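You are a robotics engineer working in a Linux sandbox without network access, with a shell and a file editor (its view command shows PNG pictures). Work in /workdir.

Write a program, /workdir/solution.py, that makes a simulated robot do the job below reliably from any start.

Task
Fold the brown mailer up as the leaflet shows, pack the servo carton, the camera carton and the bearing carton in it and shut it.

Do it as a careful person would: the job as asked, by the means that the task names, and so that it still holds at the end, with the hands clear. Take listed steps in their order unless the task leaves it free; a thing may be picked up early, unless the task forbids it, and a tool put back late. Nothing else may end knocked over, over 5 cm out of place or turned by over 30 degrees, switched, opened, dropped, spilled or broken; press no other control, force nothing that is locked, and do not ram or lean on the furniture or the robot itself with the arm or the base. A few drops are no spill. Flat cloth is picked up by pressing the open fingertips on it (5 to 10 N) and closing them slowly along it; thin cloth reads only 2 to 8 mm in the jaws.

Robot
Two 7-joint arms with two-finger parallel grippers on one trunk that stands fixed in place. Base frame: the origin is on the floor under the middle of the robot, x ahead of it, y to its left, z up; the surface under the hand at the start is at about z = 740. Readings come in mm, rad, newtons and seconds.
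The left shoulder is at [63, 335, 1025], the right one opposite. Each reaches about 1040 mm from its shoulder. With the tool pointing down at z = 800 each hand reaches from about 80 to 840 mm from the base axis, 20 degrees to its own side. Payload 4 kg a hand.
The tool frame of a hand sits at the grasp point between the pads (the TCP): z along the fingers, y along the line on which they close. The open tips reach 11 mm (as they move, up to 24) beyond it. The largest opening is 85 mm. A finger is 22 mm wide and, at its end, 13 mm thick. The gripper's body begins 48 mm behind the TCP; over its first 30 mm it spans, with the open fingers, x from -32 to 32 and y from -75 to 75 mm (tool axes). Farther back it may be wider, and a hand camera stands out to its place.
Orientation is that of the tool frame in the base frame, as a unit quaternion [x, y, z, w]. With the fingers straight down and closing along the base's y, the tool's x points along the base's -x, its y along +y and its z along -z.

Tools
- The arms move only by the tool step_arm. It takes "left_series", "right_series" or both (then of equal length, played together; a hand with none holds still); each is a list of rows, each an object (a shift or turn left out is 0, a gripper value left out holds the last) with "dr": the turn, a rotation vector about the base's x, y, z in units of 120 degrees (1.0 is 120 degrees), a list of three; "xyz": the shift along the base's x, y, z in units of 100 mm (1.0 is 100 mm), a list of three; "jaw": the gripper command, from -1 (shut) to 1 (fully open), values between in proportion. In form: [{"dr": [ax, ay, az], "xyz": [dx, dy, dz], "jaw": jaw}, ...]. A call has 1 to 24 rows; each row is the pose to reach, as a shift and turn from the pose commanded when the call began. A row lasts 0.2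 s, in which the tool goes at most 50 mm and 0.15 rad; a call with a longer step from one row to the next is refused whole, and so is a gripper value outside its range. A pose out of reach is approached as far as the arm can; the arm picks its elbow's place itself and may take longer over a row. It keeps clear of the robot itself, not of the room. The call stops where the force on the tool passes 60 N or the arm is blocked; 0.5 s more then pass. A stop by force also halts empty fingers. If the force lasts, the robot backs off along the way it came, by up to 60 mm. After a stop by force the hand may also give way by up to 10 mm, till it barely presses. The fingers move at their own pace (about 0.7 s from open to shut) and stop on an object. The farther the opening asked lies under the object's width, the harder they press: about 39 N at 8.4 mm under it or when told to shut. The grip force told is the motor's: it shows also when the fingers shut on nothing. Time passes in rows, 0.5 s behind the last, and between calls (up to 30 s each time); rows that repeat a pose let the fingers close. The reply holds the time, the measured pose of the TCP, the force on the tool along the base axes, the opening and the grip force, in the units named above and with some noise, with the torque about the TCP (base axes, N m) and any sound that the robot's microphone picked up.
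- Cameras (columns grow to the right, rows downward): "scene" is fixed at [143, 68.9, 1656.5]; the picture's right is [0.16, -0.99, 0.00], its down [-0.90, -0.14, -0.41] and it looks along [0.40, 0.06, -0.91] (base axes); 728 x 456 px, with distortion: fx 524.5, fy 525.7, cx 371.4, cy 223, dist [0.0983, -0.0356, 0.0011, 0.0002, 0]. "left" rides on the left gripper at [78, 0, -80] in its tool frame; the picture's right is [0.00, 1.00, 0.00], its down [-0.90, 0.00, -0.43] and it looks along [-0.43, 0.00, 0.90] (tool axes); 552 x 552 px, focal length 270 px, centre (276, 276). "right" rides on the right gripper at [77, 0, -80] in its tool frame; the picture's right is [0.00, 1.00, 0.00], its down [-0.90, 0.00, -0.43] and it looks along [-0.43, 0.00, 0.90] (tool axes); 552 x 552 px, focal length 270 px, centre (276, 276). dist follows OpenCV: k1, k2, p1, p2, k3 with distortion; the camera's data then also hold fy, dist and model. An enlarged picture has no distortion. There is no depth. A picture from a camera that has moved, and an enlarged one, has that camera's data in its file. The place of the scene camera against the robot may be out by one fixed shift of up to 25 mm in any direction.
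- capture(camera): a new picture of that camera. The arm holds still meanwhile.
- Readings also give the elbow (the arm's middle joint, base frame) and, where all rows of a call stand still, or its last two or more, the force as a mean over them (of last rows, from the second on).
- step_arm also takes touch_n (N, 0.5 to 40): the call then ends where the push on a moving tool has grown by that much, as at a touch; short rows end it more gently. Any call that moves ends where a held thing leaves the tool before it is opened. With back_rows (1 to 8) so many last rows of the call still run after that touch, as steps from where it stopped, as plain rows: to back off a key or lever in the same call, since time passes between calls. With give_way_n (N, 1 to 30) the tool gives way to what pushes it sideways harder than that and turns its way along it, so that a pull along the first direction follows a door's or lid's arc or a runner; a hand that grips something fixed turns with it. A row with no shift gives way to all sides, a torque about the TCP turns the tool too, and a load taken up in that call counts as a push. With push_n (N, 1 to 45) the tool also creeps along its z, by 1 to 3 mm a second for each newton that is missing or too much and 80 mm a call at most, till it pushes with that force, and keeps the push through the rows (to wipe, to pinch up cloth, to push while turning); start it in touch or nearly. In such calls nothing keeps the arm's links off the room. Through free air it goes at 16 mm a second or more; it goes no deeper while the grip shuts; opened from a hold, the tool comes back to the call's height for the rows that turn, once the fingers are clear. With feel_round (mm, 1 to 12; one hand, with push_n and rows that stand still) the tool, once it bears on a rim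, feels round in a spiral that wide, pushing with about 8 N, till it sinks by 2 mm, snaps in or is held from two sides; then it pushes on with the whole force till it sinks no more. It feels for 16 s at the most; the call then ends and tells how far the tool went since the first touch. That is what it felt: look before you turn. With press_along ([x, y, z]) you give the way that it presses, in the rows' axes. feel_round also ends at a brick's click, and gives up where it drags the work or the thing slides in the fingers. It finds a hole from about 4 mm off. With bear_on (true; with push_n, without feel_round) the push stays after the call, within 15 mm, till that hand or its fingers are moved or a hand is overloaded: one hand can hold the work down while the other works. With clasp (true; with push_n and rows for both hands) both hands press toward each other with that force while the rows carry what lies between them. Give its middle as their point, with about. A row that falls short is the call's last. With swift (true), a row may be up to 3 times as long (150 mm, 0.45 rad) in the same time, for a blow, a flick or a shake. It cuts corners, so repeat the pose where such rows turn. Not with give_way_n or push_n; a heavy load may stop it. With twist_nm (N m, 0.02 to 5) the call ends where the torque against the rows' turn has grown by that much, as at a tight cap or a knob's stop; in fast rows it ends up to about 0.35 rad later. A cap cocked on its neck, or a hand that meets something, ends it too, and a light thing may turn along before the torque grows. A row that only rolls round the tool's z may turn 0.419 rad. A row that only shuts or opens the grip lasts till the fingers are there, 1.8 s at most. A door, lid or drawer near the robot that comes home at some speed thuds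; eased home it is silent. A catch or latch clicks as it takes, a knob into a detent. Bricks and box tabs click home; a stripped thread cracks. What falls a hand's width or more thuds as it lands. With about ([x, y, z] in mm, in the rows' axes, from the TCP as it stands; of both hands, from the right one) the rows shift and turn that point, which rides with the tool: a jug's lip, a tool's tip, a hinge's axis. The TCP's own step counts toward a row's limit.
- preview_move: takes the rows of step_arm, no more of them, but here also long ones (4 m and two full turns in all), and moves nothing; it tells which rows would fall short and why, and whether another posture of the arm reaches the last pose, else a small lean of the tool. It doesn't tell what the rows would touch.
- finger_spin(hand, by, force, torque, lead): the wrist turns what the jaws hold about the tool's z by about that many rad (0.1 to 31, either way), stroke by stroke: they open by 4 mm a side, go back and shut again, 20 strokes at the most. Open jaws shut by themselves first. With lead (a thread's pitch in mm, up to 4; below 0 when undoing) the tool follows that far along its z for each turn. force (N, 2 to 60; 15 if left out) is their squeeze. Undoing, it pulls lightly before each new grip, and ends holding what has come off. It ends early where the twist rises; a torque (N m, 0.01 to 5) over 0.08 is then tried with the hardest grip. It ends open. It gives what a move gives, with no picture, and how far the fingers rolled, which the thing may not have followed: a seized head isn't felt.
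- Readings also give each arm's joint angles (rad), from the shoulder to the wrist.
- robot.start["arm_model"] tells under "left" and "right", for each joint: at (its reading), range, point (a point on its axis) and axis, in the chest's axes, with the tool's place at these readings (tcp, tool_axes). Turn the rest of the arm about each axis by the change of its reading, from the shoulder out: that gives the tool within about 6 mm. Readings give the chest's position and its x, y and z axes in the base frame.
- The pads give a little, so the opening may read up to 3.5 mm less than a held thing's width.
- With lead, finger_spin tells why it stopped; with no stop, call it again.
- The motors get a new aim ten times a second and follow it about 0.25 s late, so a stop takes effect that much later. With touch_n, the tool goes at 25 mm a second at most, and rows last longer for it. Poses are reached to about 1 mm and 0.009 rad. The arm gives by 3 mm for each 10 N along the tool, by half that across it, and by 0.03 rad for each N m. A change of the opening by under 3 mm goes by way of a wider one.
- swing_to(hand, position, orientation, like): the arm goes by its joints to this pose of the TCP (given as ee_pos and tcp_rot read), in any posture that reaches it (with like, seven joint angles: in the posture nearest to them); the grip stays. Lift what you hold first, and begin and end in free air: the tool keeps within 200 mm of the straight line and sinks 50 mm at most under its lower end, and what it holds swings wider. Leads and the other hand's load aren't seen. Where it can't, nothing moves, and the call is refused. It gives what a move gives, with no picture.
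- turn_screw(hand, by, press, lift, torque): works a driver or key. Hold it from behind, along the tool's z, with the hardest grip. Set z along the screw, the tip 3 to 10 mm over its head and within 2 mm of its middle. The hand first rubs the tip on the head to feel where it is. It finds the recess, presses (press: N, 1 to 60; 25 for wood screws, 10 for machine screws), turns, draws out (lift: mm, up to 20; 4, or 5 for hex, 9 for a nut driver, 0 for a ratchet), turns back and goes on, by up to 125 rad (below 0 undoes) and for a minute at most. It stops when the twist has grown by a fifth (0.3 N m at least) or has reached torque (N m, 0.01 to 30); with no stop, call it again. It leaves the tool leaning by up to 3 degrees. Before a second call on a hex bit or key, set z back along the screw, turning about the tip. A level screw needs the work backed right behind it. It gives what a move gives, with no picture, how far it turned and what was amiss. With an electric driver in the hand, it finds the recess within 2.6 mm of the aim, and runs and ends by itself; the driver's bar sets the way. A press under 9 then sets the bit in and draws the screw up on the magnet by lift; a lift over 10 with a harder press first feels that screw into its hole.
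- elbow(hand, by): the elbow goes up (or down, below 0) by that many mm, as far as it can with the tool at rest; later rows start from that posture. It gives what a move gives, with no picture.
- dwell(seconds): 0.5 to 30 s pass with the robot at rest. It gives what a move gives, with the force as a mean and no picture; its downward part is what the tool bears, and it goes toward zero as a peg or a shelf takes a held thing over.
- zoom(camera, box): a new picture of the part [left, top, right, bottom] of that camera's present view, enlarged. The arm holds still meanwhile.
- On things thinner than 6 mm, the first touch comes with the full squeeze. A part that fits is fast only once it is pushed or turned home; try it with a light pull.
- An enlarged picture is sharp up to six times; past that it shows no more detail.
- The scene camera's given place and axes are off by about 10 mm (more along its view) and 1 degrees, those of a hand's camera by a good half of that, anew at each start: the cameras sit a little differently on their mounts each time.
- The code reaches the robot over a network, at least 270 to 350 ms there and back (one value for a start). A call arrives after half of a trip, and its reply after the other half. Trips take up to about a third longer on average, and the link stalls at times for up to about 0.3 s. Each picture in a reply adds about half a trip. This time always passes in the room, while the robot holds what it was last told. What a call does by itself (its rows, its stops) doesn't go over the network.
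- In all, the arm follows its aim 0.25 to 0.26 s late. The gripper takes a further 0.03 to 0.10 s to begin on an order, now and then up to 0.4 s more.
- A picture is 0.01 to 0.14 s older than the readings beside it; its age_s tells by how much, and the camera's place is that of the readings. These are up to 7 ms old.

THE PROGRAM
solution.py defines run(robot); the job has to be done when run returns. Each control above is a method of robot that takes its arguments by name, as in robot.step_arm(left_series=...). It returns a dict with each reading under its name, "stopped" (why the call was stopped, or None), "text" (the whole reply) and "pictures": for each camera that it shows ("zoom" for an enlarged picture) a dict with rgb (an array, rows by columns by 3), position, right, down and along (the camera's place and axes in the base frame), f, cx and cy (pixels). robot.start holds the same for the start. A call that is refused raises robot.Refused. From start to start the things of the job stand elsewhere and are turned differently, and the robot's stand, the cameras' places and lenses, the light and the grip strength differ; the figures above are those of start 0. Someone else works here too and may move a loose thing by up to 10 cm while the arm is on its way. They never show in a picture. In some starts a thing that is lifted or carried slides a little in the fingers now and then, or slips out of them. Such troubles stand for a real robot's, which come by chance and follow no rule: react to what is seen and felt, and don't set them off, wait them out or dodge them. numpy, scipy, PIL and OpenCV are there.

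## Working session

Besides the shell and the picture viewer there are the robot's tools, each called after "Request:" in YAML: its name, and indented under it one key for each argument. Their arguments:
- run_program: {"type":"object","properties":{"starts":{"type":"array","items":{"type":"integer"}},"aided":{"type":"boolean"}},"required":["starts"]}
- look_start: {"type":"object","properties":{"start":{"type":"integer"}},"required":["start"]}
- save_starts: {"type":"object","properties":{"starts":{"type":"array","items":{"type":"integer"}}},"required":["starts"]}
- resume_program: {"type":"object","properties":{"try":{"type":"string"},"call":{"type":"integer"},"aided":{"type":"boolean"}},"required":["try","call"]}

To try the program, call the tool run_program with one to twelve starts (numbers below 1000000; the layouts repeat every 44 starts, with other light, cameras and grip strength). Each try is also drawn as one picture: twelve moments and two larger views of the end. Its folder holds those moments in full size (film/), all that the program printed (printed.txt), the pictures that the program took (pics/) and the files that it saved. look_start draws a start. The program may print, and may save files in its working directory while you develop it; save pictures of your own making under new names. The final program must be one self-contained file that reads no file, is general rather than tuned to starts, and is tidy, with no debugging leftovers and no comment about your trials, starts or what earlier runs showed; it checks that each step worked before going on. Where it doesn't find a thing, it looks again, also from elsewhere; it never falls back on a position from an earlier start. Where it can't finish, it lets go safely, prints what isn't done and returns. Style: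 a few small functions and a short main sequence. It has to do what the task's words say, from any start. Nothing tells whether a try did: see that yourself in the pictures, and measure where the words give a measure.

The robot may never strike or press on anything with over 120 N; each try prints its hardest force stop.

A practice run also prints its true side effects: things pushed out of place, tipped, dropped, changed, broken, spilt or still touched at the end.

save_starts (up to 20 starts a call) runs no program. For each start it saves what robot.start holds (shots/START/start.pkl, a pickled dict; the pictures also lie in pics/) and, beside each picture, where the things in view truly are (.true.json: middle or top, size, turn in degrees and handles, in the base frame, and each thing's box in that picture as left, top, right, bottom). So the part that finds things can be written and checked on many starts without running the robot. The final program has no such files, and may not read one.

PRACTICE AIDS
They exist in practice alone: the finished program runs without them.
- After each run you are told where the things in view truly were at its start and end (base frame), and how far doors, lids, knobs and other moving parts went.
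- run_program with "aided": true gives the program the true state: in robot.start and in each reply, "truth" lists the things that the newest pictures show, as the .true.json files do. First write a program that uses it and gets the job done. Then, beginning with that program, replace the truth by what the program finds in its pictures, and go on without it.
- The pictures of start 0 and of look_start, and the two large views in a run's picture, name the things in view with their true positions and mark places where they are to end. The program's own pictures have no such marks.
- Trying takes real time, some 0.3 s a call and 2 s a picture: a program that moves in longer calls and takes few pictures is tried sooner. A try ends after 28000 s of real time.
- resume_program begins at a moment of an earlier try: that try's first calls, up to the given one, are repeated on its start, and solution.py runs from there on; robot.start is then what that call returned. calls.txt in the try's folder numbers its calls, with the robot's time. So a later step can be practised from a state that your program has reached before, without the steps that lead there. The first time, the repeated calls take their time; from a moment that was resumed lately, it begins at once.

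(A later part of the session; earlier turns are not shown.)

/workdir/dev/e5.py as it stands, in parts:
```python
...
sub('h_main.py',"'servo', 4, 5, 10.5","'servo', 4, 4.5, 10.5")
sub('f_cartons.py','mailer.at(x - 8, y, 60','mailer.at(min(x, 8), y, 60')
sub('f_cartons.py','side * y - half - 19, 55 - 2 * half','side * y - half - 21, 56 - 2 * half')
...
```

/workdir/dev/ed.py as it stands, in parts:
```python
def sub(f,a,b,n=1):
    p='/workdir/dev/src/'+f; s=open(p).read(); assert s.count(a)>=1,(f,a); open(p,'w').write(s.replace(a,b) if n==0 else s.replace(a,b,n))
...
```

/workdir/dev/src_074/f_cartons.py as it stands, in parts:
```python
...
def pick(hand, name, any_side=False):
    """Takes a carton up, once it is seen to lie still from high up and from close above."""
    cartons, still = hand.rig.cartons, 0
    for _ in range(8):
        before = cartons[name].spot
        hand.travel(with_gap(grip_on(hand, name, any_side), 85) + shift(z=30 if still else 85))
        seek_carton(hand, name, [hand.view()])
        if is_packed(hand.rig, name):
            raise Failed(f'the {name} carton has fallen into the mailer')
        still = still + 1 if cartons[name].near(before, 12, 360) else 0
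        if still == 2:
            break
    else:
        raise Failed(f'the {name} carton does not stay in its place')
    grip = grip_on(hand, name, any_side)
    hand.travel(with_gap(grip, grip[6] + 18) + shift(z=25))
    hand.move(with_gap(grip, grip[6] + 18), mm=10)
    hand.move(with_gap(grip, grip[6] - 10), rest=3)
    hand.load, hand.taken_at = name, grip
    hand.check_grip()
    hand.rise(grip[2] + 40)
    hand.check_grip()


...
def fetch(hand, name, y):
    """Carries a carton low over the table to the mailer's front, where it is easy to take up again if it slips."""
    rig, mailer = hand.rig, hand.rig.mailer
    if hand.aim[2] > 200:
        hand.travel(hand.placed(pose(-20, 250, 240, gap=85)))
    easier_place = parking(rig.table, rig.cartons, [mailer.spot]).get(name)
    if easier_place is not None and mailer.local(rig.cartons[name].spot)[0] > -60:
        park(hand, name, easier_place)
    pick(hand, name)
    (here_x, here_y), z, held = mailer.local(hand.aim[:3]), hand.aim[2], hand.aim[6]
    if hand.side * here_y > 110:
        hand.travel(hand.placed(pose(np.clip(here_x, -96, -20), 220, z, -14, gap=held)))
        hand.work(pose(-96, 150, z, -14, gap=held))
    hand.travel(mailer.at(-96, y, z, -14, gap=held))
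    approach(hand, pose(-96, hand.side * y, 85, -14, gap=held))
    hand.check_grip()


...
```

View /workdir/dev/s.png

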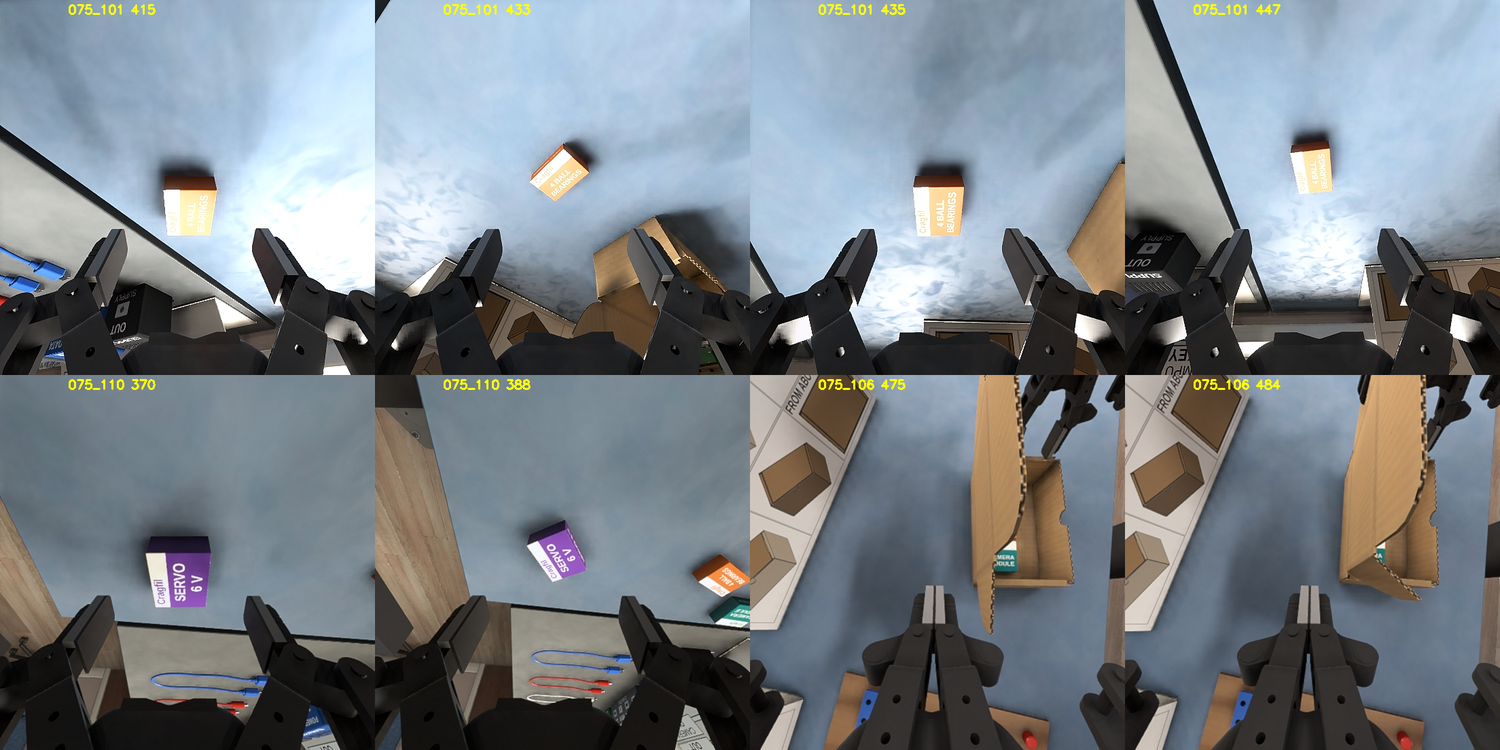

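View /workdir/dev/leaf.png

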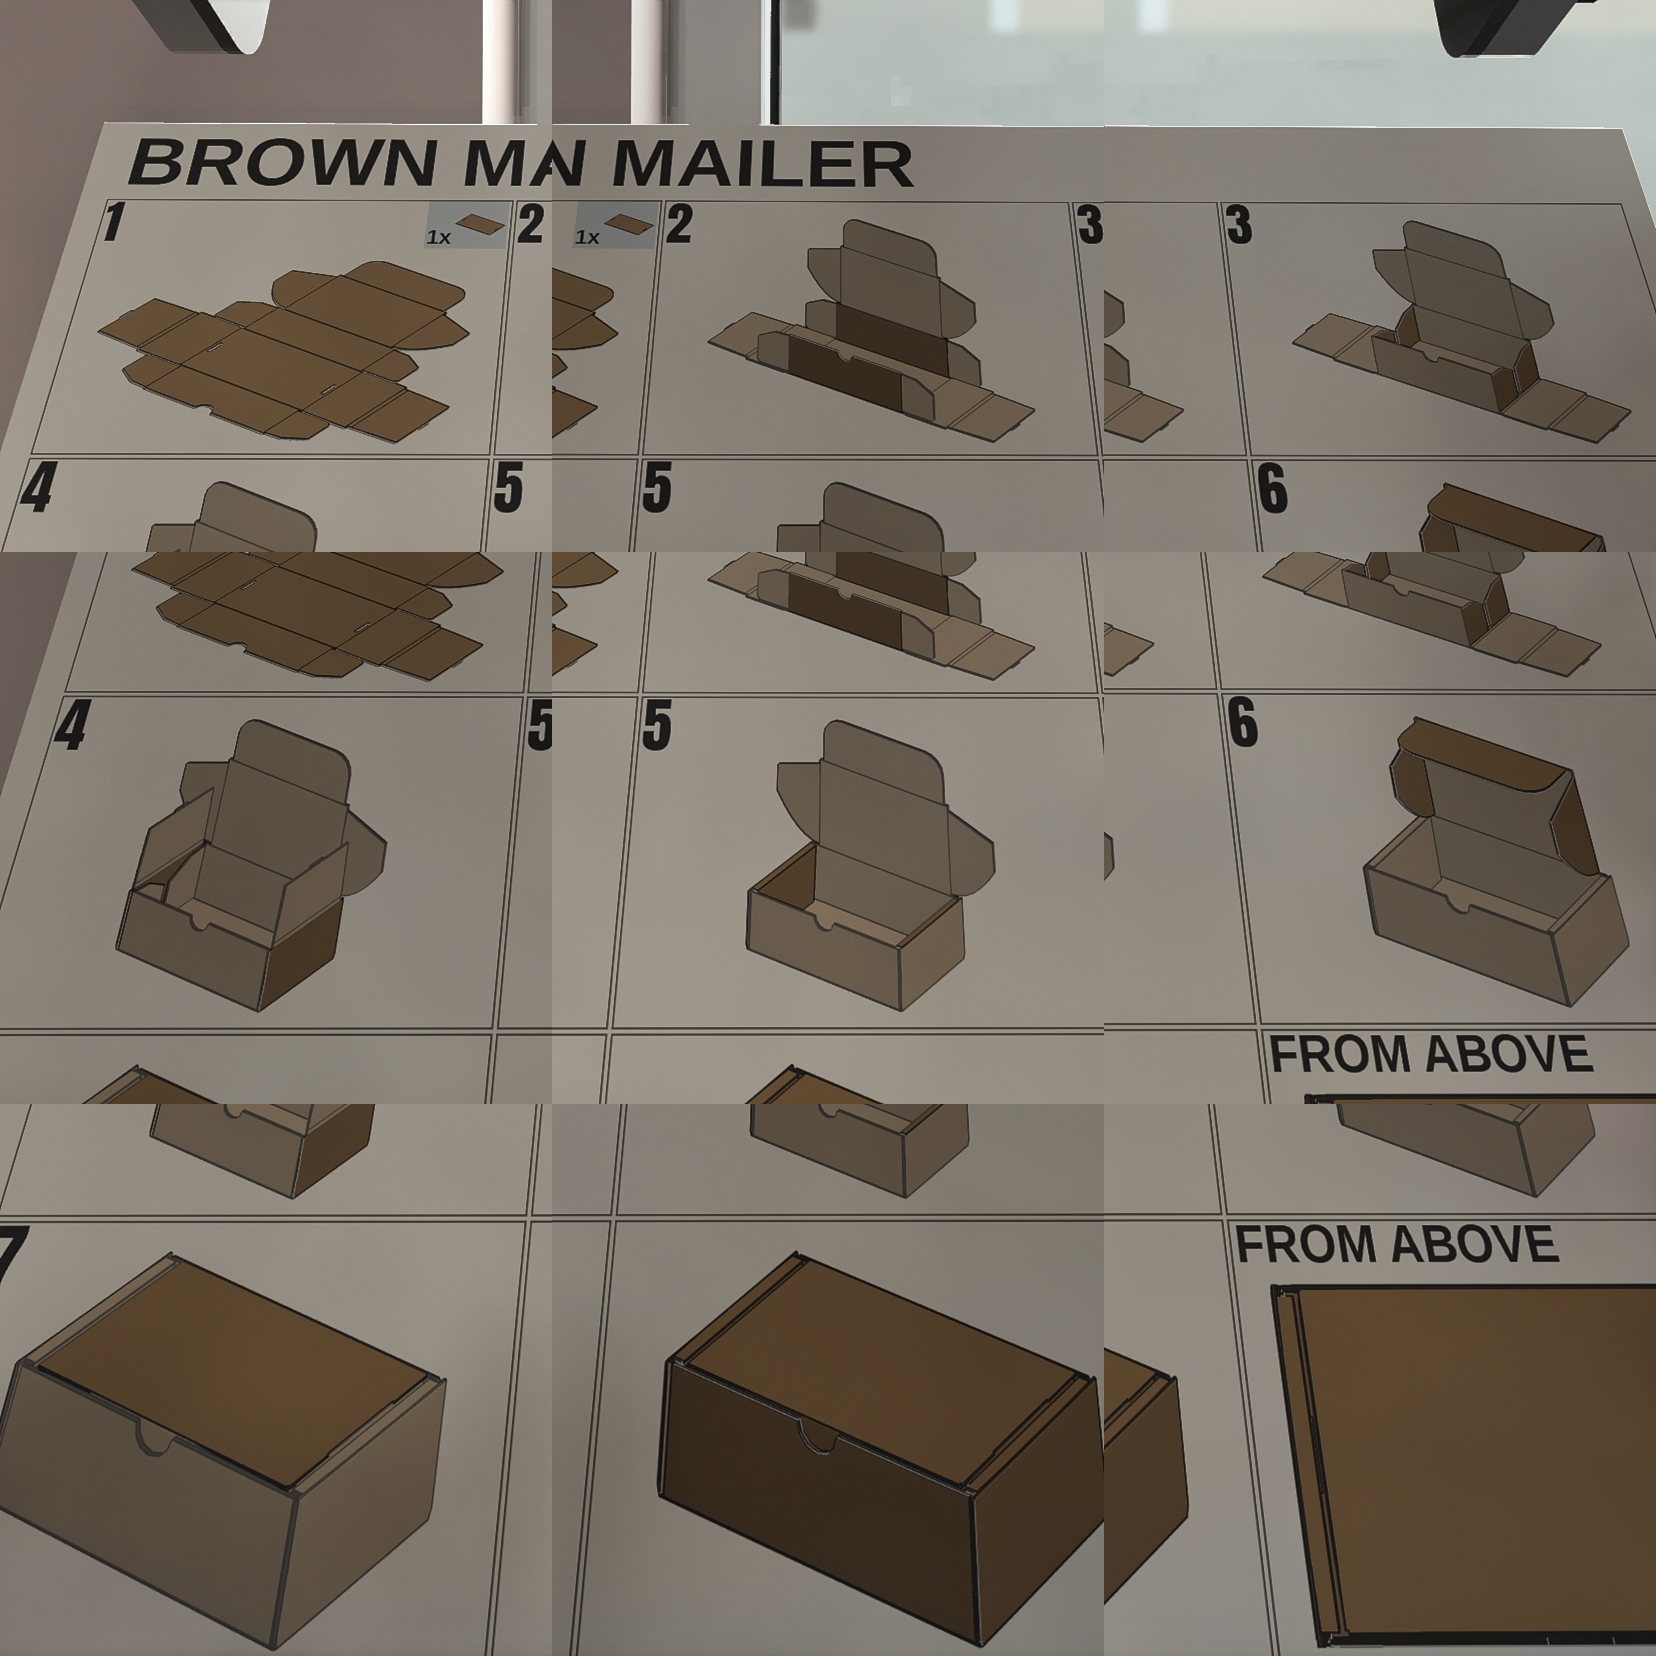

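```bash
cd /workdir/dev; PYTHONPATH=. python3 - <<'E'
from ed import *
sub('f_cartons.py','"""Takes a carton up, once it is seen to lie still from high up and from close above."""','"""Takes a carton up, after a look at it from high up and another from close above."""')
sub('f_cartons.py','''"""Carries a carton low over the table to the mailer's front, where it is easy to take up again if it slips."""''','''"""Carries a carton low over the table and round the mailer, and lifts it before the front wall."""''')
E
cd ..; dev/mk 0: fail=12
```

```text
1649 lines 00:49
```

Request:
run_program:
  starts: [132,134,135,136,139,140,141,142,159,160,162,163]
  aided: true

```text
start 132: the program ran to its end; ended at 1471 s after 653 calls; force stops 1, the hardest at 60 N; side effects: none; picture: runs/076_start132/film.png
truly, at the start (base frame, mm): brown mailer middle [421.0, 215.0, 741.0], turned -74.0 degrees; servo carton middle [624.0, -18.0, 750.0], turned 59.0 degrees; brown mailer inside top [425.0, 216.0, 742.0], turned -74.0 degrees; camera carton middle [632.0, -144.0, 748.0], turned -15.0 degrees; bearing carton middle [488.0, -90.0, 748.0], turned -54.0 degrees; brown mailer left lid wing middle [549.0, 356.0, 741.0], turned to 0.0 degrees (shut 90.0, open 0.0); brown mailer left back ear middle [468.0, 340.0, 741.0], turned to 0.0 degrees (shut 90.0, open 0.0); blue plug middle [578.0, -285.0, 745.0], turned -90.0 degrees; brown mailer lid middle [576.0, 260.0, 741.0], turned to -0.0 degrees (shut 90.0, open 0.0); brown mailer back wall middle [499.0, 238.0, 741.0], turned to -0.0 degrees (shut 90.0, open 0.0); brown mailer right inner wall middle [472.0, 40.0, 741.0], turned to -0.0 degrees (shut 90.0, open 0.0); brown mailer left outer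 wall middle [388.0, 328.0, 741.0], turned to -0.0 degrees (shut 90.0, open 0.0); brown mailer left wall top middle [379.0, 360.0, 741.0], turned to -0.0 degrees (shut 90.0, open 0.0); brown mailer tuck flap middle [650.0, 282.0, 741.0], turned to -0.0 degrees (shut 90.0, open 0.0); brown mailer left inner wall middle [370.0, 391.0, 741.0], turned to -0.0 degrees (shut 90.0, open 0.0); blue lead middle [471.0, -315.0, 742.0]
truly, at the end (base frame, mm): brown mailer middle [500.0, 192.0, 741.0], turned -83.0 degrees; pin cap middle [395.0, 518.0, 752.0], turned 90.0 degrees; pin cap middle [460.0, 518.0, 752.0], turned 90.0 degrees; claw link middle [395.0, 595.0, 757.0], turned -90.0 degrees; gear arm middle [460.0, 595.0, 757.0], turned -90.0 degrees; brown mailer left wall top middle [490.0, 276.0, 802.0], turned to 81.0 degrees (shut 90.0, open 0.0); parts board middle [510.0, 570.0, 747.0], turned -90.0 degrees; brown mailer right wall top middle [511.0, 108.0, 802.0], turned to 86.3 degrees (shut 90.0, open 0.0); brown mailer left front ear middle [461.0, 272.0, 770.0], turned to 89.4 degrees (shut 90.0, open 0.0); brown mailer left outer wall middle [490.0, 279.0, 772.0], turned to 89.6 degrees (shut 90.0, open 0.0); brown mailer right front ear middle [482.0, 105.0, 770.0], turned to 89.4 degrees (shut 90.0, open 0.0); brown mailer left lid wing middle [492.0, 268.0, 778.0], turned to 91.2 degrees (shut 90.0, open 0.0); brown mailer left inner wall middle [491.0, 273.0, 773.0], turned to 98.3 degrees (shut 90.0, open 0.0); gear cover middle [588.0, 528.0, 756.0], turned -90.0 degrees; brown mailer right outer wall middle [511.0, 105.0, 772.0], turned to 89.6 degrees (shut 90.0, open 0.0); brown mailer right lid wing middle [510.0, 117.0, 778.0], turned to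 93.8 degrees (shut 90.0, open 0.0)
truly, parts that move: brown mailer left lid wing turns from 90 (shut) to 0 (open) degrees: 0 at the start, 0 to 164.8 on the way, 91.2 at the end; brown mailer left back ear turns from 90 (shut) to 0 (open) degrees: 0 at the start, -1 to 144.6 on the way, 91.1 at the end; brown mailer lid turns from 90 (shut) to 0 (open) degrees: -0 at the start, -0 to 91.3 on the way, 91.1 at the end; brown mailer back wall turns from 90 (shut) to 0 (open) degrees: -0 at the start, -0.1 to 92.4 on the way, 91.1 at the end; brown mailer right inner wall turns from 90 (shut) to 0 (open) degrees: -0 at the start, -0 to 125.2 on the way, 93 at the end; brown mailer left outer wall turns from 90 (shut) to 0 (open) degrees: -0 at the start, -0 to 90.5 on the way, 89.6 at the end; brown mailer left wall top turns from 90 (shut) to 0 (open) degrees: -0 at the start, -3 to 84.5 on the way, 81 at the end; brown mailer tuck flap turns from 90 (shut) to 0 (open) degrees: -0 at the start, -35.5 to 115.5 on the way, 88.5 at the end
put_in: the servo carton is not in the fingers
The mailer is folded, packed and shut.

start 134: the program ran to its end; ended at 1264 s after 604 calls; force stops 0; side effects: none; picture: runs/076_start134/film.png
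truly, at the start (base frame, mm): brown mailer middle [415.0, 163.0, 741.0], turned -108.0 degrees; servo carton middle [644.0, -120.0, 750.0], turned 96.0 degrees; brown mailer inside top [419.0, 162.0, 742.0], turned -108.0 degrees; camera carton middle [384.0, -97.0, 748.0], turned 70.0 degrees; bearing carton middle [513.0, -92.0, 748.0], turned -13.0 degrees; brown mailer left outer wall middle [452.0, 275.0, 741.0], turned to -0.0 degrees (shut 90.0, open 0.0); brown mailer left wall top middle [462.0, 306.0, 741.0], turned to -0.0 degrees (shut 90.0, open 0.0); brown mailer left inner wall middle [472.0, 337.0, 741.0], turned to -0.0 degrees (shut 90.0, open 0.0); brown mailer left back ear middle [524.0, 239.0, 741.0], turned to 0.0 degrees (shut 90.0, open 0.0); brown mailer left front ear middle [372.0, 289.0, 741.0], turned to -0.0 degrees (shut 90.0, open 0.0); brown mailer right inner wall middle [357.0, -10.0, 741.0], turned to -0.0 degrees (shut 90.0, open 0.0); brown mailer right back ear middle [457.0, 37.0, 741.0], turned to 0.0 degrees (shut 90.0, open 0.0); brown mailer right wall top middle [367.0, 20.0, 741.0], turned to -0.0 degrees (shut 90.0, open 0.0); brown mailer back wall middle [492.0, 137.0, 741.0], turned to -0.0 degrees (shut 90.0, open 0.0); brown mailer right lid wing middle [537.0, 18.0, 741.0], turned to 0.0 degrees (shut 90.0, open 0.0); brown mailer left lid wing middle [600.0, 207.0, 741.0], turned to 0.0 degrees (shut 90.0, open 0.0)
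truly, at the end (base frame, mm): brown mailer middle [468.0, 147.0, 741.0], turned -79.0 degrees; pin cap middle [345.0, 468.0, 752.0], turned 90.0 degrees; pin cap middle [410.0, 468.0, 752.0], turned 90.0 degrees; claw link middle [345.0, 545.0, 757.0], turned -90.0 degrees; gear arm middle [410.0, 545.0, 757.0], turned -90.0 degrees; brown mailer right wall top middle [485.0, 64.0, 802.0], turned to 86.9 degrees (shut 90.0, open 0.0); parts board middle [460.0, 520.0, 747.0], turned -90.0 degrees; brown mailer right front ear middle [456.0, 58.0, 771.0], turned to 89.4 degrees (shut 90.0, open 0.0); brown mailer right lid wing middle [484.0, 71.0, 778.0], turned to 90.2 degrees (shut 90.0, open 0.0); gear cover middle [538.0, 478.0, 756.0], turned -90.0 degrees; brown mailer right outer wall middle [486.0, 61.0, 772.0], turned to 89.6 degrees (shut 90.0, open 0.0); brown mailer right inner wall middle [484.0, 67.0, 773.0], turned to 92.4 degrees (shut 90.0, open 0.0); right claw finger middle [532.0, 562.0, 764.0], turned -90.0 degrees; brown mailer left wall top middle [452.0, 229.0, 802.0], turned to 85.0 degrees (shut 90.0, open 0.0); brown mailer lid middle [468.0, 147.0, 800.0], turned to 90.2 degrees (shut 90.0, open 0.0); brown mailer tuck flap middle [420.0, 137.0, 772.0], turned to 89.4 degrees (shut 90.0, open 0.0)
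truly, parts that move: brown mailer left outer wall turns from 90 (shut) to 0 (open) degrees: -0 at the start, -0.1 to 90.5 on the way, 89.6 at the end; brown mailer left wall top turns from 90 (shut) to 0 (open) degrees: -0 at the start, -2.9 to 87.6 on the way, 85 at the end; brown mailer left inner wall turns from 90 (shut) to 0 (open) degrees: -0 at the start, -0 to 126.5 on the way, 94.3 at the end; brown mailer left back ear turns from 90 (shut) to 0 (open) degrees: 0 at the start, -0.9 to 146.3 on the way, 91.1 at the end; brown mailer left front ear turns from 90 (shut) to 0 (open) degrees: -0 at the start, -6.6 to 151.2 on the way, 89.4 at the end; brown mailer right inner wall turns from 90 (shut) to 0 (open) degrees: -0 at the start, -0 to 126 on the way, 92.4 at the end; brown mailer right back ear turns from 90 (shut) to 0 (open) degrees: 0 at the start, -8.5 to 145.1 on the way, 89.5 at the end; brown mailer right wall top turns from 90 (shut) to 0 (open) degrees: -0 at the start, -3 to 89.4 on the way, 86.9 at the end
The mailer is folded, packed and shut.

start 135: the program ran to its end; ended at 1329 s after 597 calls; force stops 0; side effects: none; picture: runs/076_start135/film.png
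truly, at the start (base frame, mm): brown mailer middle [441.0, 123.0, 741.0], turned -100.0 degrees; servo carton middle [483.0, -199.0, 750.0], turned -113.0 degrees; brown mailer inside top [445.0, 122.0, 743.0], turned -100.0 degrees; camera carton middle [531.0, -108.0, 748.0], turned 179.0 degrees; bearing carton middle [656.0, -165.0, 748.0], turned 37.0 degrees; brown mailer back wall middle [522.0, 109.0, 741.0], turned to 0.0 degrees (shut 90.0, open 0.0); brown mailer left back ear middle [539.0, 214.0, 741.0], turned to 0.0 degrees (shut 90.0, open 0.0); brown mailer lid middle [601.0, 95.0, 741.0], turned to -0.0 degrees (shut 90.0, open 0.0); brown mailer left lid wing middle [618.0, 193.0, 741.0], turned to -0.0 degrees (shut 90.0, open 0.0); brown mailer left outer wall middle [462.0, 239.0, 741.0], turned to -0.0 degrees (shut 90.0, open 0.0); brown mailer left wall top middle [468.0, 271.0, 741.0], turned to 0.0 degrees (shut 90.0, open 0.0); brown mailer right inner wall middle [410.0, -57.0, 741.0], turned to -0.0 degrees (shut 90.0, open 0.0); brown mailer right back ear middle [502.0, 4.0, 741.0], turned to 0.0 degrees (shut 90.0, open 0.0); brown mailer right lid wing middle [584.0, -3.0, 741.0], turned to 0.0 degrees (shut 90.0, open 0.0); brown mailer front wall middle [361.0, 137.0, 741.0], turned to 0.0 degrees (shut 90.0, open 0.0); brown mailer left inner wall middle [473.0, 303.0, 741.0], turned to 0.0 degrees (shut 90.0, open 0.0)
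truly, at the end (base frame, mm): claw link middle [345.0, 495.0, 757.0], turned -90.0 degrees; gear arm middle [410.0, 495.0, 757.0], turned -90.0 degrees; pin cap middle [345.0, 418.0, 752.0], turned 90.0 degrees; pin cap middle [410.0, 418.0, 752.0], turned 90.0 degrees; brown mailer right wall top middle [489.0, 60.0, 802.0], turned to 87.0 degrees (shut 90.0, open 0.0); parts board middle [460.0, 470.0, 747.0], turned -90.0 degrees; brown mailer right front ear middle [460.0, 54.0, 770.0], turned to 89.4 degrees (shut 90.0, open 0.0); right claw finger middle [532.0, 512.0, 764.0], turned -90.0 degrees; brown mailer right lid wing middle [487.0, 68.0, 779.0], turned to 90.5 degrees (shut 90.0, open 0.0); brown mailer right outer wall middle [489.0, 58.0, 772.0], turned to 89.6 degrees (shut 90.0, open 0.0); gear cover middle [538.0, 428.0, 756.0], turned -90.0 degrees; brown mailer right inner wall middle [488.0, 64.0, 773.0], turned to 92.3 degrees (shut 90.0, open 0.0); brown mailer left wall top middle [452.0, 225.0, 802.0], turned to 90.1 degrees (shut 90.0, open 0.0); brown mailer lid middle [470.0, 143.0, 801.0], turned to 89.8 degrees (shut 90.0, open 0.0); brown mailer tuck flap middle [422.0, 132.0, 773.0], turned to 89.9 degrees (shut 90.0, open 0.0); brown mailer front wall middle [420.0, 132.0, 771.0], turned to 89.2 degrees (shut 90.0, open 0.0)
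truly, parts that move: brown mailer back wall turns from 90 (shut) to 0 (open) degrees: 0 at the start, -0.1 to 92.4 on the way, 91.2 at the end; brown mailer left back ear turns from 90 (shut) to 0 (open) degrees: 0 at the start, -1 to 147.6 on the way, 91.2 at the end; brown mailer lid turns from 90 (shut) to 0 (open) degrees: -0 at the start, -0.2 to 90 on the way, 89.8 at the end; brown mailer left lid wing turns from 90 (shut) to 0 (open) degrees: -0 at the start, -0 to 161.9 on the way, 90.1 at the end; brown mailer left outer wall turns from 90 (shut) to 0 (open) degrees: -0 at the start, -0 to 90.5 on the way, 89.5 at the end; brown mailer left wall top turns from 90 (shut) to 0 (open) degrees: 0 at the start, -3 to 91.1 on the way, 90.1 at the end; brown mailer right inner wall turns from 90 (shut) to 0 (open) degrees: -0 at the start, -0 to 128.7 on the way, 92.3 at the end; brown mailer right back ear turns from 90 (shut) to 0 (open) degrees: 0 at the start, -7.6 to 149.2 on the way, 89.5 at the end
The mailer is folded, packed and shut.

start 136: the program ran to its end; ended at 1370 s after 621 calls; force stops 0; side effects: none; picture: runs/076_start136/film.png
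truly, at the start (base frame, mm): brown mailer middle [341.0, 227.0, 741.0], turned -120.0 degrees; servo carton middle [385.0, -72.0, 750.0], turned 44.0 degrees; brown mailer inside top [344.0, 225.0, 742.0], turned -120.0 degrees; camera carton middle [481.0, -74.0, 748.0], turned 68.0 degrees; bearing carton middle [609.0, -19.0, 748.0], turned -126.0 degrees; leaflet middle [747.0, 261.0, 873.0], turned -94.0 degrees; brown mailer left lid wing middle [531.0, 231.0, 741.0], turned to 0.0 degrees (shut 90.0, open 0.0); brown mailer left back ear middle [464.0, 279.0, 741.0], turned to 0.0 degrees (shut 90.0, open 0.0); brown mailer left inner wall middle [433.0, 385.0, 741.0], turned to -0.0 degrees (shut 90.0, open 0.0); brown mailer left wall top middle [417.0, 357.0, 741.0], turned to -0.0 degrees (shut 90.0, open 0.0); brown mailer left outer wall middle [400.0, 329.0, 741.0], turned to -0.0 degrees (shut 90.0, open 0.0); brown mailer right lid wing middle [431.0, 59.0, 741.0], turned to 0.0 degrees (shut 90.0, open 0.0); gear cover middle [488.0, 528.0, 756.0], turned -90.0 degrees; brown mailer lid middle [480.0, 146.0, 741.0], turned to -0.0 degrees (shut 90.0, open 0.0); brown mailer back wall middle [411.0, 186.0, 741.0], turned to -0.0 degrees (shut 90.0, open 0.0); brown mailer right back ear middle [356.0, 95.0, 741.0], turned to 0.0 degrees (shut 90.0, open 0.0)
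truly, at the end (base frame, mm): brown mailer middle [475.0, 146.0, 741.0], turned -78.0 degrees; pin cap middle [360.0, 518.0, 752.0], turned 90.0 degrees; pin cap middle [295.0, 518.0, 752.0], turned 90.0 degrees; gear arm middle [360.0, 595.0, 757.0], turned -90.0 degrees; brown mailer right wall top middle [492.0, 63.0, 802.0], turned to 83.9 degrees (shut 90.0, open 0.0); gear cover middle [488.0, 528.0, 756.0], turned -90.0 degrees; parts board middle [410.0, 570.0, 747.0], turned -90.0 degrees; claw link middle [295.0, 595.0, 757.0], turned -90.0 degrees; brown mailer right front ear middle [464.0, 57.0, 770.0], turned to 89.5 degrees (shut 90.0, open 0.0); brown mailer right outer wall middle [493.0, 61.0, 772.0], turned to 89.6 degrees (shut 90.0, open 0.0); right claw finger middle [482.0, 612.0, 764.0], turned -90.0 degrees; brown mailer right lid wing middle [492.0, 72.0, 778.0], turned to 93.0 degrees (shut 90.0, open 0.0); brown mailer right inner wall middle [492.0, 67.0, 773.0], turned to 95.3 degrees (shut 90.0, open 0.0); brown mailer left wall top middle [457.0, 229.0, 802.0], turned to 86.2 degrees (shut 90.0, open 0.0); brown mailer lid middle [476.0, 146.0, 800.0], turned to 91.9 degrees (shut 90.0, open 0.0); brown mailer front wall middle [425.0, 135.0, 771.0], turned to 90.3 degrees (shut 90.0, open 0.0)
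truly, parts that move: brown mailer left lid wing turns from 90 (shut) to 0 (open) degrees: 0 at the start, 0 to 163.6 on the way, 90.3 at the end; brown mailer left back ear turns from 90 (shut) to 0 (open) degrees: 0 at the start, -1 to 148.5 on the way, 89.4 at the end; brown mailer left inner wall turns from 90 (shut) to 0 (open) degrees: -0 at the start, -0 to 126.2 on the way, 93.1 at the end; brown mailer left wall top turns from 90 (shut) to 0 (open) degrees: -0 at the start, -3 to 87.9 on the way, 86.2 at the end; brown mailer left outer wall turns from 90 (shut) to 0 (open) degrees: -0 at the start, -0.1 to 90.6 on the way, 89.6 at the end; brown mailer right lid wing turns from 90 (shut) to 0 (open) degrees: 0 at the start, 0 to 164.1 on the way, 93 at the end; brown mailer lid turns from 90 (shut) to 0 (open) degrees: -0 at the start, -0.1 to 92 on the way, 91.9 at the end; brown mailer back wall turns from 90 (shut) to 0 (open) degrees: -0 at the start, -0.1 to 92.4 on the way, 90.1 at the end
The mailer is folded, packed and shut.

start 139: the program ran to its end; ended at 1332 s after 622 calls; force stops 0; side effects: none; picture: runs/076_start139/film.png
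truly, at the start (base frame, mm): brown mailer middle [385.0, 180.0, 741.0], turned -62.0 degrees; servo carton middle [485.0, -115.0, 750.0], turned 28.0 degrees; brown mailer inside top [389.0, 182.0, 742.0], turned -62.0 degrees; camera carton middle [582.0, -48.0, 748.0], turned 101.0 degrees; bearing carton middle [587.0, 45.0, 748.0], turned 113.0 degrees; brown mailer back wall middle [458.0, 218.0, 741.0], turned to -0.0 degrees (shut 90.0, open 0.0); brown mailer lid middle [528.0, 255.0, 741.0], turned to -0.0 degrees (shut 90.0, open 0.0); brown mailer left lid wing middle [482.0, 344.0, 741.0], turned to 0.0 degrees (shut 90.0, open 0.0); brown mailer left back ear middle [406.0, 312.0, 741.0], turned to 0.0 degrees (shut 90.0, open 0.0); brown mailer right lid wing middle [575.0, 167.0, 741.0], turned to 0.0 degrees (shut 90.0, open 0.0); brown mailer right back ear middle [506.0, 123.0, 741.0], turned to 0.0 degrees (shut 90.0, open 0.0); brown mailer tuck flap middle [596.0, 291.0, 741.0], turned to -0.0 degrees (shut 90.0, open 0.0); brown mailer left outer wall middle [331.0, 284.0, 741.0], turned to -0.0 degrees (shut 90.0, open 0.0); brown mailer right outer wall middle [440.0, 76.0, 741.0], turned to -0.0 degrees (shut 90.0, open 0.0); brown mailer right inner wall middle [470.0, 18.0, 741.0], turned to -0.0 degrees (shut 90.0, open 0.0); blue plug middle [529.0, -335.0, 745.0], turned -90.0 degrees
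truly, at the end (base frame, mm): brown mailer middle [477.0, 155.0, 741.0], turned -78.0 degrees; pin cap middle [345.0, 468.0, 752.0], turned 90.0 degrees; pin cap middle [410.0, 468.0, 752.0], turned 90.0 degrees; claw link middle [345.0, 545.0, 757.0], turned -90.0 degrees; gear arm middle [410.0, 545.0, 757.0], turned -90.0 degrees; parts board middle [460.0, 520.0, 747.0], turned -90.0 degrees; brown mailer right wall top middle [495.0, 72.0, 802.0], turned to 86.9 degrees (shut 90.0, open 0.0); gear cover middle [538.0, 478.0, 756.0], turned -90.0 degrees; brown mailer right front ear middle [467.0, 66.0, 769.0], turned to 89.5 degrees (shut 90.0, open 0.0); right claw finger middle [532.0, 562.0, 764.0], turned -90.0 degrees; brown mailer right outer wall middle [495.0, 69.0, 772.0], turned to 89.6 degrees (shut 90.0, open 0.0); brown mailer right lid wing middle [495.0, 81.0, 778.0], turned to 93.0 degrees (shut 90.0, open 0.0); brown mailer right inner wall middle [494.0, 75.0, 773.0], turned to 92.4 degrees (shut 90.0, open 0.0); brown mailer left wall top middle [459.0, 237.0, 802.0], turned to 85.4 degrees (shut 90.0, open 0.0); brown mailer left outer wall middle [459.0, 240.0, 772.0], turned to 89.6 degrees (shut 90.0, open 0.0); brown mailer left front ear middle [432.0, 231.0, 769.0], turned to 89.5 degrees (shut 90.0, open 0.0)
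truly, parts that move: brown mailer back wall turns from 90 (shut) to 0 (open) degrees: -0 at the start, -0.1 to 92.4 on the way, 89.3 at the end; brown mailer lid turns from 90 (shut) to 0 (open) degrees: -0 at the start, -0.2 to 92.1 on the way, 91.9 at the end; brown mailer left lid wing turns from 90 (shut) to 0 (open) degrees: 0 at the start, 0 to 162.8 on the way, 89.8 at the end; brown mailer left back ear turns from 90 (shut) to 0 (open) degrees: 0 at the start, -1 to 150.5 on the way, 91.1 at the end; brown mailer right lid wing turns from 90 (shut) to 0 (open) degrees: 0 at the start, 0 to 164.6 on the way, 93 at the end; brown mailer right back ear turns from 90 (shut) to 0 (open) degrees: 0 at the start, -8.3 to 147.9 on the way, 89.5 at the end; brown mailer tuck flap turns from 90 (shut) to 0 (open) degrees: -0 at the start, -35.9 to 117.1 on the way, 87.6 at the end; brown mailer left outer wall turns from 90 (shut) to 0 (open) degrees: -0 at the start, -0 to 90.6 on the way, 89.6 at the end
The mailer is folded, packed and shut.

start 140: the program ran to its end; ended at 1344 s after 635 calls; force stops 0; side effects: none; picture: runs/076_start140/film.png
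truly, at the start (base frame, mm): brown mailer middle [328.0, 199.0, 741.0], turned -113.0 degrees; servo carton middle [623.0, -79.0, 750.0], turned 13.0 degrees; brown mailer inside top [331.0, 198.0, 742.0], turned -113.0 degrees; camera carton middle [506.0, -87.0, 748.0], turned -2.0 degrees; bearing carton middle [594.0, -4.0, 748.0], turned 97.0 degrees; brown mailer left back ear middle [443.0, 266.0, 741.0], turned to 0.0 degrees (shut 90.0, open 0.0); brown mailer left lid wing middle [516.0, 228.0, 741.0], turned to 0.0 degrees (shut 90.0, open 0.0); brown mailer left inner wall middle [399.0, 368.0, 741.0], turned to -0.0 degrees (shut 90.0, open 0.0); brown mailer left wall top middle [386.0, 338.0, 741.0], turned to -0.0 degrees (shut 90.0, open 0.0); brown mailer left outer wall middle [373.0, 307.0, 741.0], turned to -0.0 degrees (shut 90.0, open 0.0); gear cover middle [488.0, 528.0, 756.0], turned -90.0 degrees; leaflet middle [740.0, 181.0, 873.0], turned -91.0 degrees; brown mailer lid middle [477.0, 136.0, 741.0], turned to -0.0 degrees (shut 90.0, open 0.0); brown mailer back wall middle [403.0, 167.0, 741.0], turned to -0.0 degrees (shut 90.0, open 0.0); pin cap middle [360.0, 518.0, 752.0], turned 90.0 degrees; brown mailer left front ear middle [295.0, 328.0, 741.0], turned to -0.0 degrees (shut 90.0, open 0.0)
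truly, at the end (base frame, mm): brown mailer middle [471.0, 143.0, 741.0], turned -77.0 degrees; pin cap middle [360.0, 518.0, 752.0], turned 90.0 degrees; pin cap middle [295.0, 518.0, 752.0], turned 90.0 degrees; brown mailer right wall top middle [490.0, 61.0, 802.0], turned to 84.4 degrees (shut 90.0, open 0.0); gear arm middle [360.0, 595.0, 757.0], turned -90.0 degrees; gear cover middle [488.0, 528.0, 756.0], turned -90.0 degrees; parts board middle [410.0, 570.0, 747.0], turned -90.0 degrees; claw link middle [295.0, 595.0, 757.0], turned -90.0 degrees; brown mailer right front ear middle [463.0, 54.0, 769.0], turned to 89.5 degrees (shut 90.0, open 0.0); brown mailer right outer wall middle [491.0, 58.0, 772.0], turned to 89.6 degrees (shut 90.0, open 0.0); brown mailer right lid wing middle [491.0, 68.0, 778.0], turned to 89.8 degrees (shut 90.0, open 0.0); brown mailer right inner wall middle [490.0, 64.0, 773.0], turned to 94.9 degrees (shut 90.0, open 0.0); right claw finger middle [482.0, 612.0, 764.0], turned -90.0 degrees; brown mailer left wall top middle [452.0, 225.0, 802.0], turned to 83.7 degrees (shut 90.0, open 0.0); brown mailer lid middle [473.0, 143.0, 800.0], turned to 92.8 degrees (shut 90.0, open 0.0); brown mailer front wall middle [422.0, 131.0, 771.0], turned to 91.2 degrees (shut 90.0, open 0.0)
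truly, parts that move: brown mailer left back ear turns from 90 (shut) to 0 (open) degrees: 0 at the start, -1.1 to 152.8 on the way, 89.5 at the end; brown mailer left lid wing turns from 90 (shut) to 0 (open) degrees: 0 at the start, 0 to 164.4 on the way, 91.6 at the end; brown mailer left inner wall turns from 90 (shut) to 0 (open) degrees: -0 at the start, -0 to 127.2 on the way, 95.6 at the end; brown mailer left wall top turns from 90 (shut) to 0 (open) degrees: -0 at the start, -2.9 to 87.6 on the way, 83.7 at the end; brown mailer left outer wall turns from 90 (shut) to 0 (open) degrees: -0 at the start, -0 to 91 on the way, 89.6 at the end; brown mailer lid turns from 90 (shut) to 0 (open) degrees: -0 at the start, -0 to 92.9 on the way, 92.8 at the end; brown mailer back wall turns from 90 (shut) to 0 (open) degrees: -0 at the start, -0.1 to 92.4 on the way, 89.2 at the end; brown mailer left front ear turns from 90 (shut) to 0 (open) degrees: -0 at the start, -7.5 to 145.8 on the way, 89.5 at the end
The mailer is folded, packed and shut.

start 141: the program ran to its end; ended at 1353 s after 615 calls; force stops 0; side effects: none; picture: runs/076_start141/film.png
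truly, at the start (base frame, mm): brown mailer middle [345.0, 175.0, 741.0], turned -127.0 degrees; servo carton middle [452.0, -59.0, 750.0], turned -147.0 degrees; brown mailer inside top [348.0, 173.0, 742.0], turned -127.0 degrees; camera carton middle [535.0, -111.0, 748.0], turned 174.0 degrees; bearing carton middle [606.0, -52.0, 748.0], turned 29.0 degrees; brown mailer left inner wall middle [454.0, 322.0, 741.0], turned to -0.0 degrees (shut 90.0, open 0.0); brown mailer left wall top middle [435.0, 296.0, 741.0], turned to -0.0 degrees (shut 90.0, open 0.0); gear cover middle [488.0, 478.0, 756.0], turned -90.0 degrees; brown mailer left outer wall middle [415.0, 270.0, 741.0], turned to -0.0 degrees (shut 90.0, open 0.0); brown mailer left back ear middle [473.0, 213.0, 741.0], turned to 0.0 degrees (shut 90.0, open 0.0); brown mailer tuck flap middle [537.0, 33.0, 741.0], turned to -0.0 degrees (shut 90.0, open 0.0); leaflet middle [744.0, 233.0, 873.0], turned -88.0 degrees; brown mailer right lid wing middle [416.0, -1.0, 741.0], turned to 0.0 degrees (shut 90.0, open 0.0); brown mailer left lid wing middle [535.0, 159.0, 741.0], turned to 0.0 degrees (shut 90.0, open 0.0); brown mailer left front ear middle [344.0, 308.0, 741.0], turned to -0.0 degrees (shut 90.0, open 0.0); pin cap middle [360.0, 468.0, 752.0], turned 90.0 degrees
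truly, at the end (base frame, mm): pin cap middle [360.0, 468.0, 752.0], turned 90.0 degrees; gear arm middle [360.0, 545.0, 757.0], turned -90.0 degrees; pin cap middle [295.0, 468.0, 752.0], turned 90.0 degrees; parts board middle [410.0, 520.0, 747.0], turned -90.0 degrees; claw link middle [295.0, 545.0, 757.0], turned -90.0 degrees; gear cover middle [488.0, 478.0, 756.0], turned -90.0 degrees; brown mailer right wall top middle [491.0, 60.0, 802.0], turned to 85.1 degrees (shut 90.0, open 0.0); right claw finger middle [482.0, 562.0, 764.0], turned -90.0 degrees; brown mailer right front ear middle [463.0, 54.0, 770.0], turned to 89.4 degrees (shut 90.0, open 0.0); brown mailer right outer wall middle [491.0, 58.0, 772.0], turned to 89.6 degrees (shut 90.0, open 0.0); brown mailer right lid wing middle [490.0, 68.0, 778.0], turned to 90.3 degrees (shut 90.0, open 0.0); brown mailer right inner wall middle [490.0, 64.0, 773.0], turned to 94.2 degrees (shut 90.0, open 0.0); brown mailer left wall top middle [454.0, 225.0, 802.0], turned to 84.9 degrees (shut 90.0, open 0.0); brown mailer lid middle [473.0, 143.0, 800.0], turned to 91.5 degrees (shut 90.0, open 0.0); brown mailer front wall middle [422.0, 132.0, 771.0], turned to 89.7 degrees (shut 90.0, open 0.0); brown mailer tuck flap middle [425.0, 132.0, 771.0], turned to 88.1 degrees (shut 90.0, open 0.0)
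truly, parts that move: brown mailer left inner wall turns from 90 (shut) to 0 (open) degrees: -0 at the start, -0 to 126.9 on the way, 94.4 at the end; brown mailer left wall top turns from 90 (shut) to 0 (open) degrees: -0 at the start, -3.2 to 88.5 on the way, 84.9 at the end; brown mailer left outer wall turns from 90 (shut) to 0 (open) degrees: -0 at the start, -0 to 90.6 on the way, 89.6 at the end; brown mailer left back ear turns from 90 (shut) to 0 (open) degrees: 0 at the start, -1.4 to 150.1 on the way, 89.4 at the end; brown mailer tuck flap turns from 90 (shut) to 0 (open) degrees: -0 at the start, -36.6 to 116.1 on the way, 88.1 at the end; brown mailer right lid wing turns from 90 (shut) to 0 (open) degrees: 0 at the start, 0 to 163.9 on the way, 90.3 at the end; brown mailer left lid wing turns from 90 (shut) to 0 (open) degrees: 0 at the start, 0 to 164 on the way, 91.1 at the end; brown mailer left front ear turns from 90 (shut) to 0 (open) degrees: -0 at the start, -8.9 to 147.9 on the way, 89.4 at the end
The mailer is folded, packed and shut.

start 142: the program ran to its end; ended at 1365 s after 624 calls; force stops 0; side effects: none; picture: runs/076_start142/film.png
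truly, at the start (base frame, mm): brown mailer middle [310.0, 168.0, 741.0], turned -88.0 degrees; servo carton middle [544.0, 12.0, 750.0], turned 102.0 degrees; brown mailer inside top [314.0, 169.0, 742.0], turned -88.0 degrees; camera carton middle [411.0, -66.0, 748.0], turned -138.0 degrees; bearing carton middle [492.0, -67.0, 748.0], turned 83.0 degrees; brown mailer left lid wing middle [468.0, 275.0, 741.0], turned to 0.0 degrees (shut 90.0, open 0.0); brown mailer left back ear middle [385.0, 278.0, 741.0], turned to 0.0 degrees (shut 90.0, open 0.0); gear cover middle [488.0, 528.0, 756.0], turned -90.0 degrees; brown mailer right lid wing middle [476.0, 76.0, 741.0], turned to 0.0 degrees (shut 90.0, open 0.0); blue plug middle [478.0, -285.0, 745.0], turned -90.0 degrees; brown mailer lid middle [471.0, 175.0, 741.0], turned to -0.0 degrees (shut 90.0, open 0.0); brown mailer left inner wall middle [302.0, 351.0, 741.0], turned to -0.0 degrees (shut 90.0, open 0.0); brown mailer tuck flap middle [548.0, 178.0, 741.0], turned to -0.0 degrees (shut 90.0, open 0.0); brown mailer left wall top middle [303.0, 319.0, 741.0], turned to -0.0 degrees (shut 90.0, open 0.0); pin cap middle [360.0, 518.0, 752.0], turned 90.0 degrees; brown mailer left outer wall middle [305.0, 286.0, 741.0], turned to -0.0 degrees (shut 90.0, open 0.0)
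truly, at the end (base frame, mm): pin cap middle [360.0, 518.0, 752.0], turned 90.0 degrees; pin cap middle [295.0, 518.0, 752.0], turned 90.0 degrees; gear arm middle [360.0, 595.0, 757.0], turned -90.0 degrees; gear cover middle [488.0, 528.0, 756.0], turned -90.0 degrees; parts board middle [410.0, 570.0, 747.0], turned -90.0 degrees; claw link middle [295.0, 595.0, 757.0], turned -90.0 degrees; brown mailer left wall top middle [487.0, 276.0, 802.0], turned to 86.8 degrees (shut 90.0, open 0.0); right claw finger middle [482.0, 612.0, 764.0], turned -90.0 degrees; brown mailer right wall top middle [510.0, 108.0, 802.0], turned to 86.2 degrees (shut 90.0, open 0.0); brown mailer left front ear middle [458.0, 271.0, 770.0], turned to 89.4 degrees (shut 90.0, open 0.0); brown mailer left outer wall middle [487.0, 278.0, 772.0], turned to 89.6 degrees (shut 90.0, open 0.0); brown mailer left lid wing middle [489.0, 268.0, 777.0], turned to 91.7 degrees (shut 90.0, open 0.0); brown mailer left inner wall middle [488.0, 272.0, 773.0], turned to 92.5 degrees (shut 90.0, open 0.0); brown mailer right front ear middle [481.0, 104.0, 770.0], turned to 89.4 degrees (shut 90.0, open 0.0); blue plug middle [478.0, -285.0, 745.0], turned -90.0 degrees; brown mailer right outer wall middle [511.0, 105.0, 772.0], turned to 89.6 degrees (shut 90.0, open 0.0)
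truly, parts that move: brown mailer left lid wing turns from 90 (shut) to 0 (open) degrees: 0 at the start, 0 to 164.7 on the way, 91.7 at the end; brown mailer left back ear turns from 90 (shut) to 0 (open) degrees: 0 at the start, -0.9 to 143.7 on the way, 90.4 at the end; brown mailer right lid wing turns from 90 (shut) to 0 (open) degrees: 0 at the start, 0 to 164.4 on the way, 91.1 at the end; brown mailer lid turns from 90 (shut) to 0 (open) degrees: -0 at the start, -0.8 to 91.3 on the way, 91.2 at the end; brown mailer left inner wall turns from 90 (shut) to 0 (open) degrees: -0 at the start, -0 to 124.3 on the way, 92.5 at the end; brown mailer tuck flap turns from 90 (shut) to 0 (open) degrees: -0 at the start, -37 to 112.2 on the way, 88.4 at the end; brown mailer left wall top turns from 90 (shut) to 0 (open) degrees: -0 at the start, -3 to 87.3 on the way, 86.8 at the end; brown mailer left outer wall turns from 90 (shut) to 0 (open) degrees: -0 at the start, -0 to 90.5 on the way, 89.6 at the end
The mailer is folded, packed and shut.

start 159: the program ran to its end; ended at 1388 s after 650 calls; force stops 0; side effects: none; picture: runs/076_start159/film.png
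truly, at the start (base frame, mm): brown mailer middle [356.0, 193.0, 741.0], turned -109.0 degrees; servo carton middle [527.0, -50.0, 750.0], turned 89.0 degrees; brown mailer inside top [360.0, 192.0, 742.0], turned -109.0 degrees; camera carton middle [595.0, -126.0, 748.0], turned -103.0 degrees; bearing carton middle [688.0, -102.0, 748.0], turned 107.0 degrees; blue plug middle [529.0, -335.0, 745.0], turned -90.0 degrees; brown mailer left back ear middle [466.0, 268.0, 741.0], turned to 0.0 degrees (shut 90.0, open 0.0); blue lead middle [421.0, -365.0, 742.0]; brown mailer left outer wall middle [394.0, 304.0, 741.0], turned to -0.0 degrees (shut 90.0, open 0.0); brown mailer left wall top middle [404.0, 336.0, 741.0], turned to -0.0 degrees (shut 90.0, open 0.0); blue plug middle [529.0, -395.0, 745.0], turned -90.0 degrees; brown mailer left lid wing middle [541.0, 235.0, 741.0], turned to 0.0 degrees (shut 90.0, open 0.0); brown mailer left inner wall middle [414.0, 366.0, 741.0], turned to -0.0 degrees (shut 90.0, open 0.0); brown mailer back wall middle [433.0, 167.0, 741.0], turned to -0.0 degrees (shut 90.0, open 0.0); brown mailer lid middle [509.0, 141.0, 741.0], turned to -0.0 degrees (shut 90.0, open 0.0); brown mailer left front ear middle [314.0, 320.0, 741.0], turned to -0.0 degrees (shut 90.0, open 0.0)
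truly, at the end (base frame, mm): pin cap middle [345.0, 468.0, 752.0], turned 90.0 degrees; pin cap middle [410.0, 468.0, 752.0], turned 90.0 degrees; claw link middle [345.0, 545.0, 757.0], turned -90.0 degrees; gear arm middle [410.0, 545.0, 757.0], turned -90.0 degrees; brown mailer right wall top middle [487.0, 59.0, 802.0], turned to 84.4 degrees (shut 90.0, open 0.0); parts board middle [460.0, 520.0, 747.0], turned -90.0 degrees; brown mailer right front ear middle [459.0, 54.0, 769.0], turned to 89.5 degrees (shut 90.0, open 0.0); gear cover middle [538.0, 478.0, 756.0], turned -90.0 degrees; brown mailer right outer wall middle [488.0, 56.0, 772.0], turned to 89.6 degrees (shut 90.0, open 0.0); brown mailer right lid wing middle [488.0, 66.0, 778.0], turned to 90.0 degrees (shut 90.0, open 0.0); brown mailer right inner wall middle [487.0, 62.0, 773.0], turned to 94.9 degrees (shut 90.0, open 0.0); right claw finger middle [532.0, 562.0, 764.0], turned -90.0 degrees; brown mailer left wall top middle [457.0, 225.0, 802.0], turned to 83.8 degrees (shut 90.0, open 0.0); brown mailer lid middle [474.0, 142.0, 800.0], turned to 92.8 degrees (shut 90.0, open 0.0); brown mailer front wall middle [422.0, 133.0, 771.0], turned to 91.2 degrees (shut 90.0, open 0.0); brown mailer tuck flap middle [425.0, 133.0, 771.0], turned to 86.7 degrees (shut 90.0, open 0.0)
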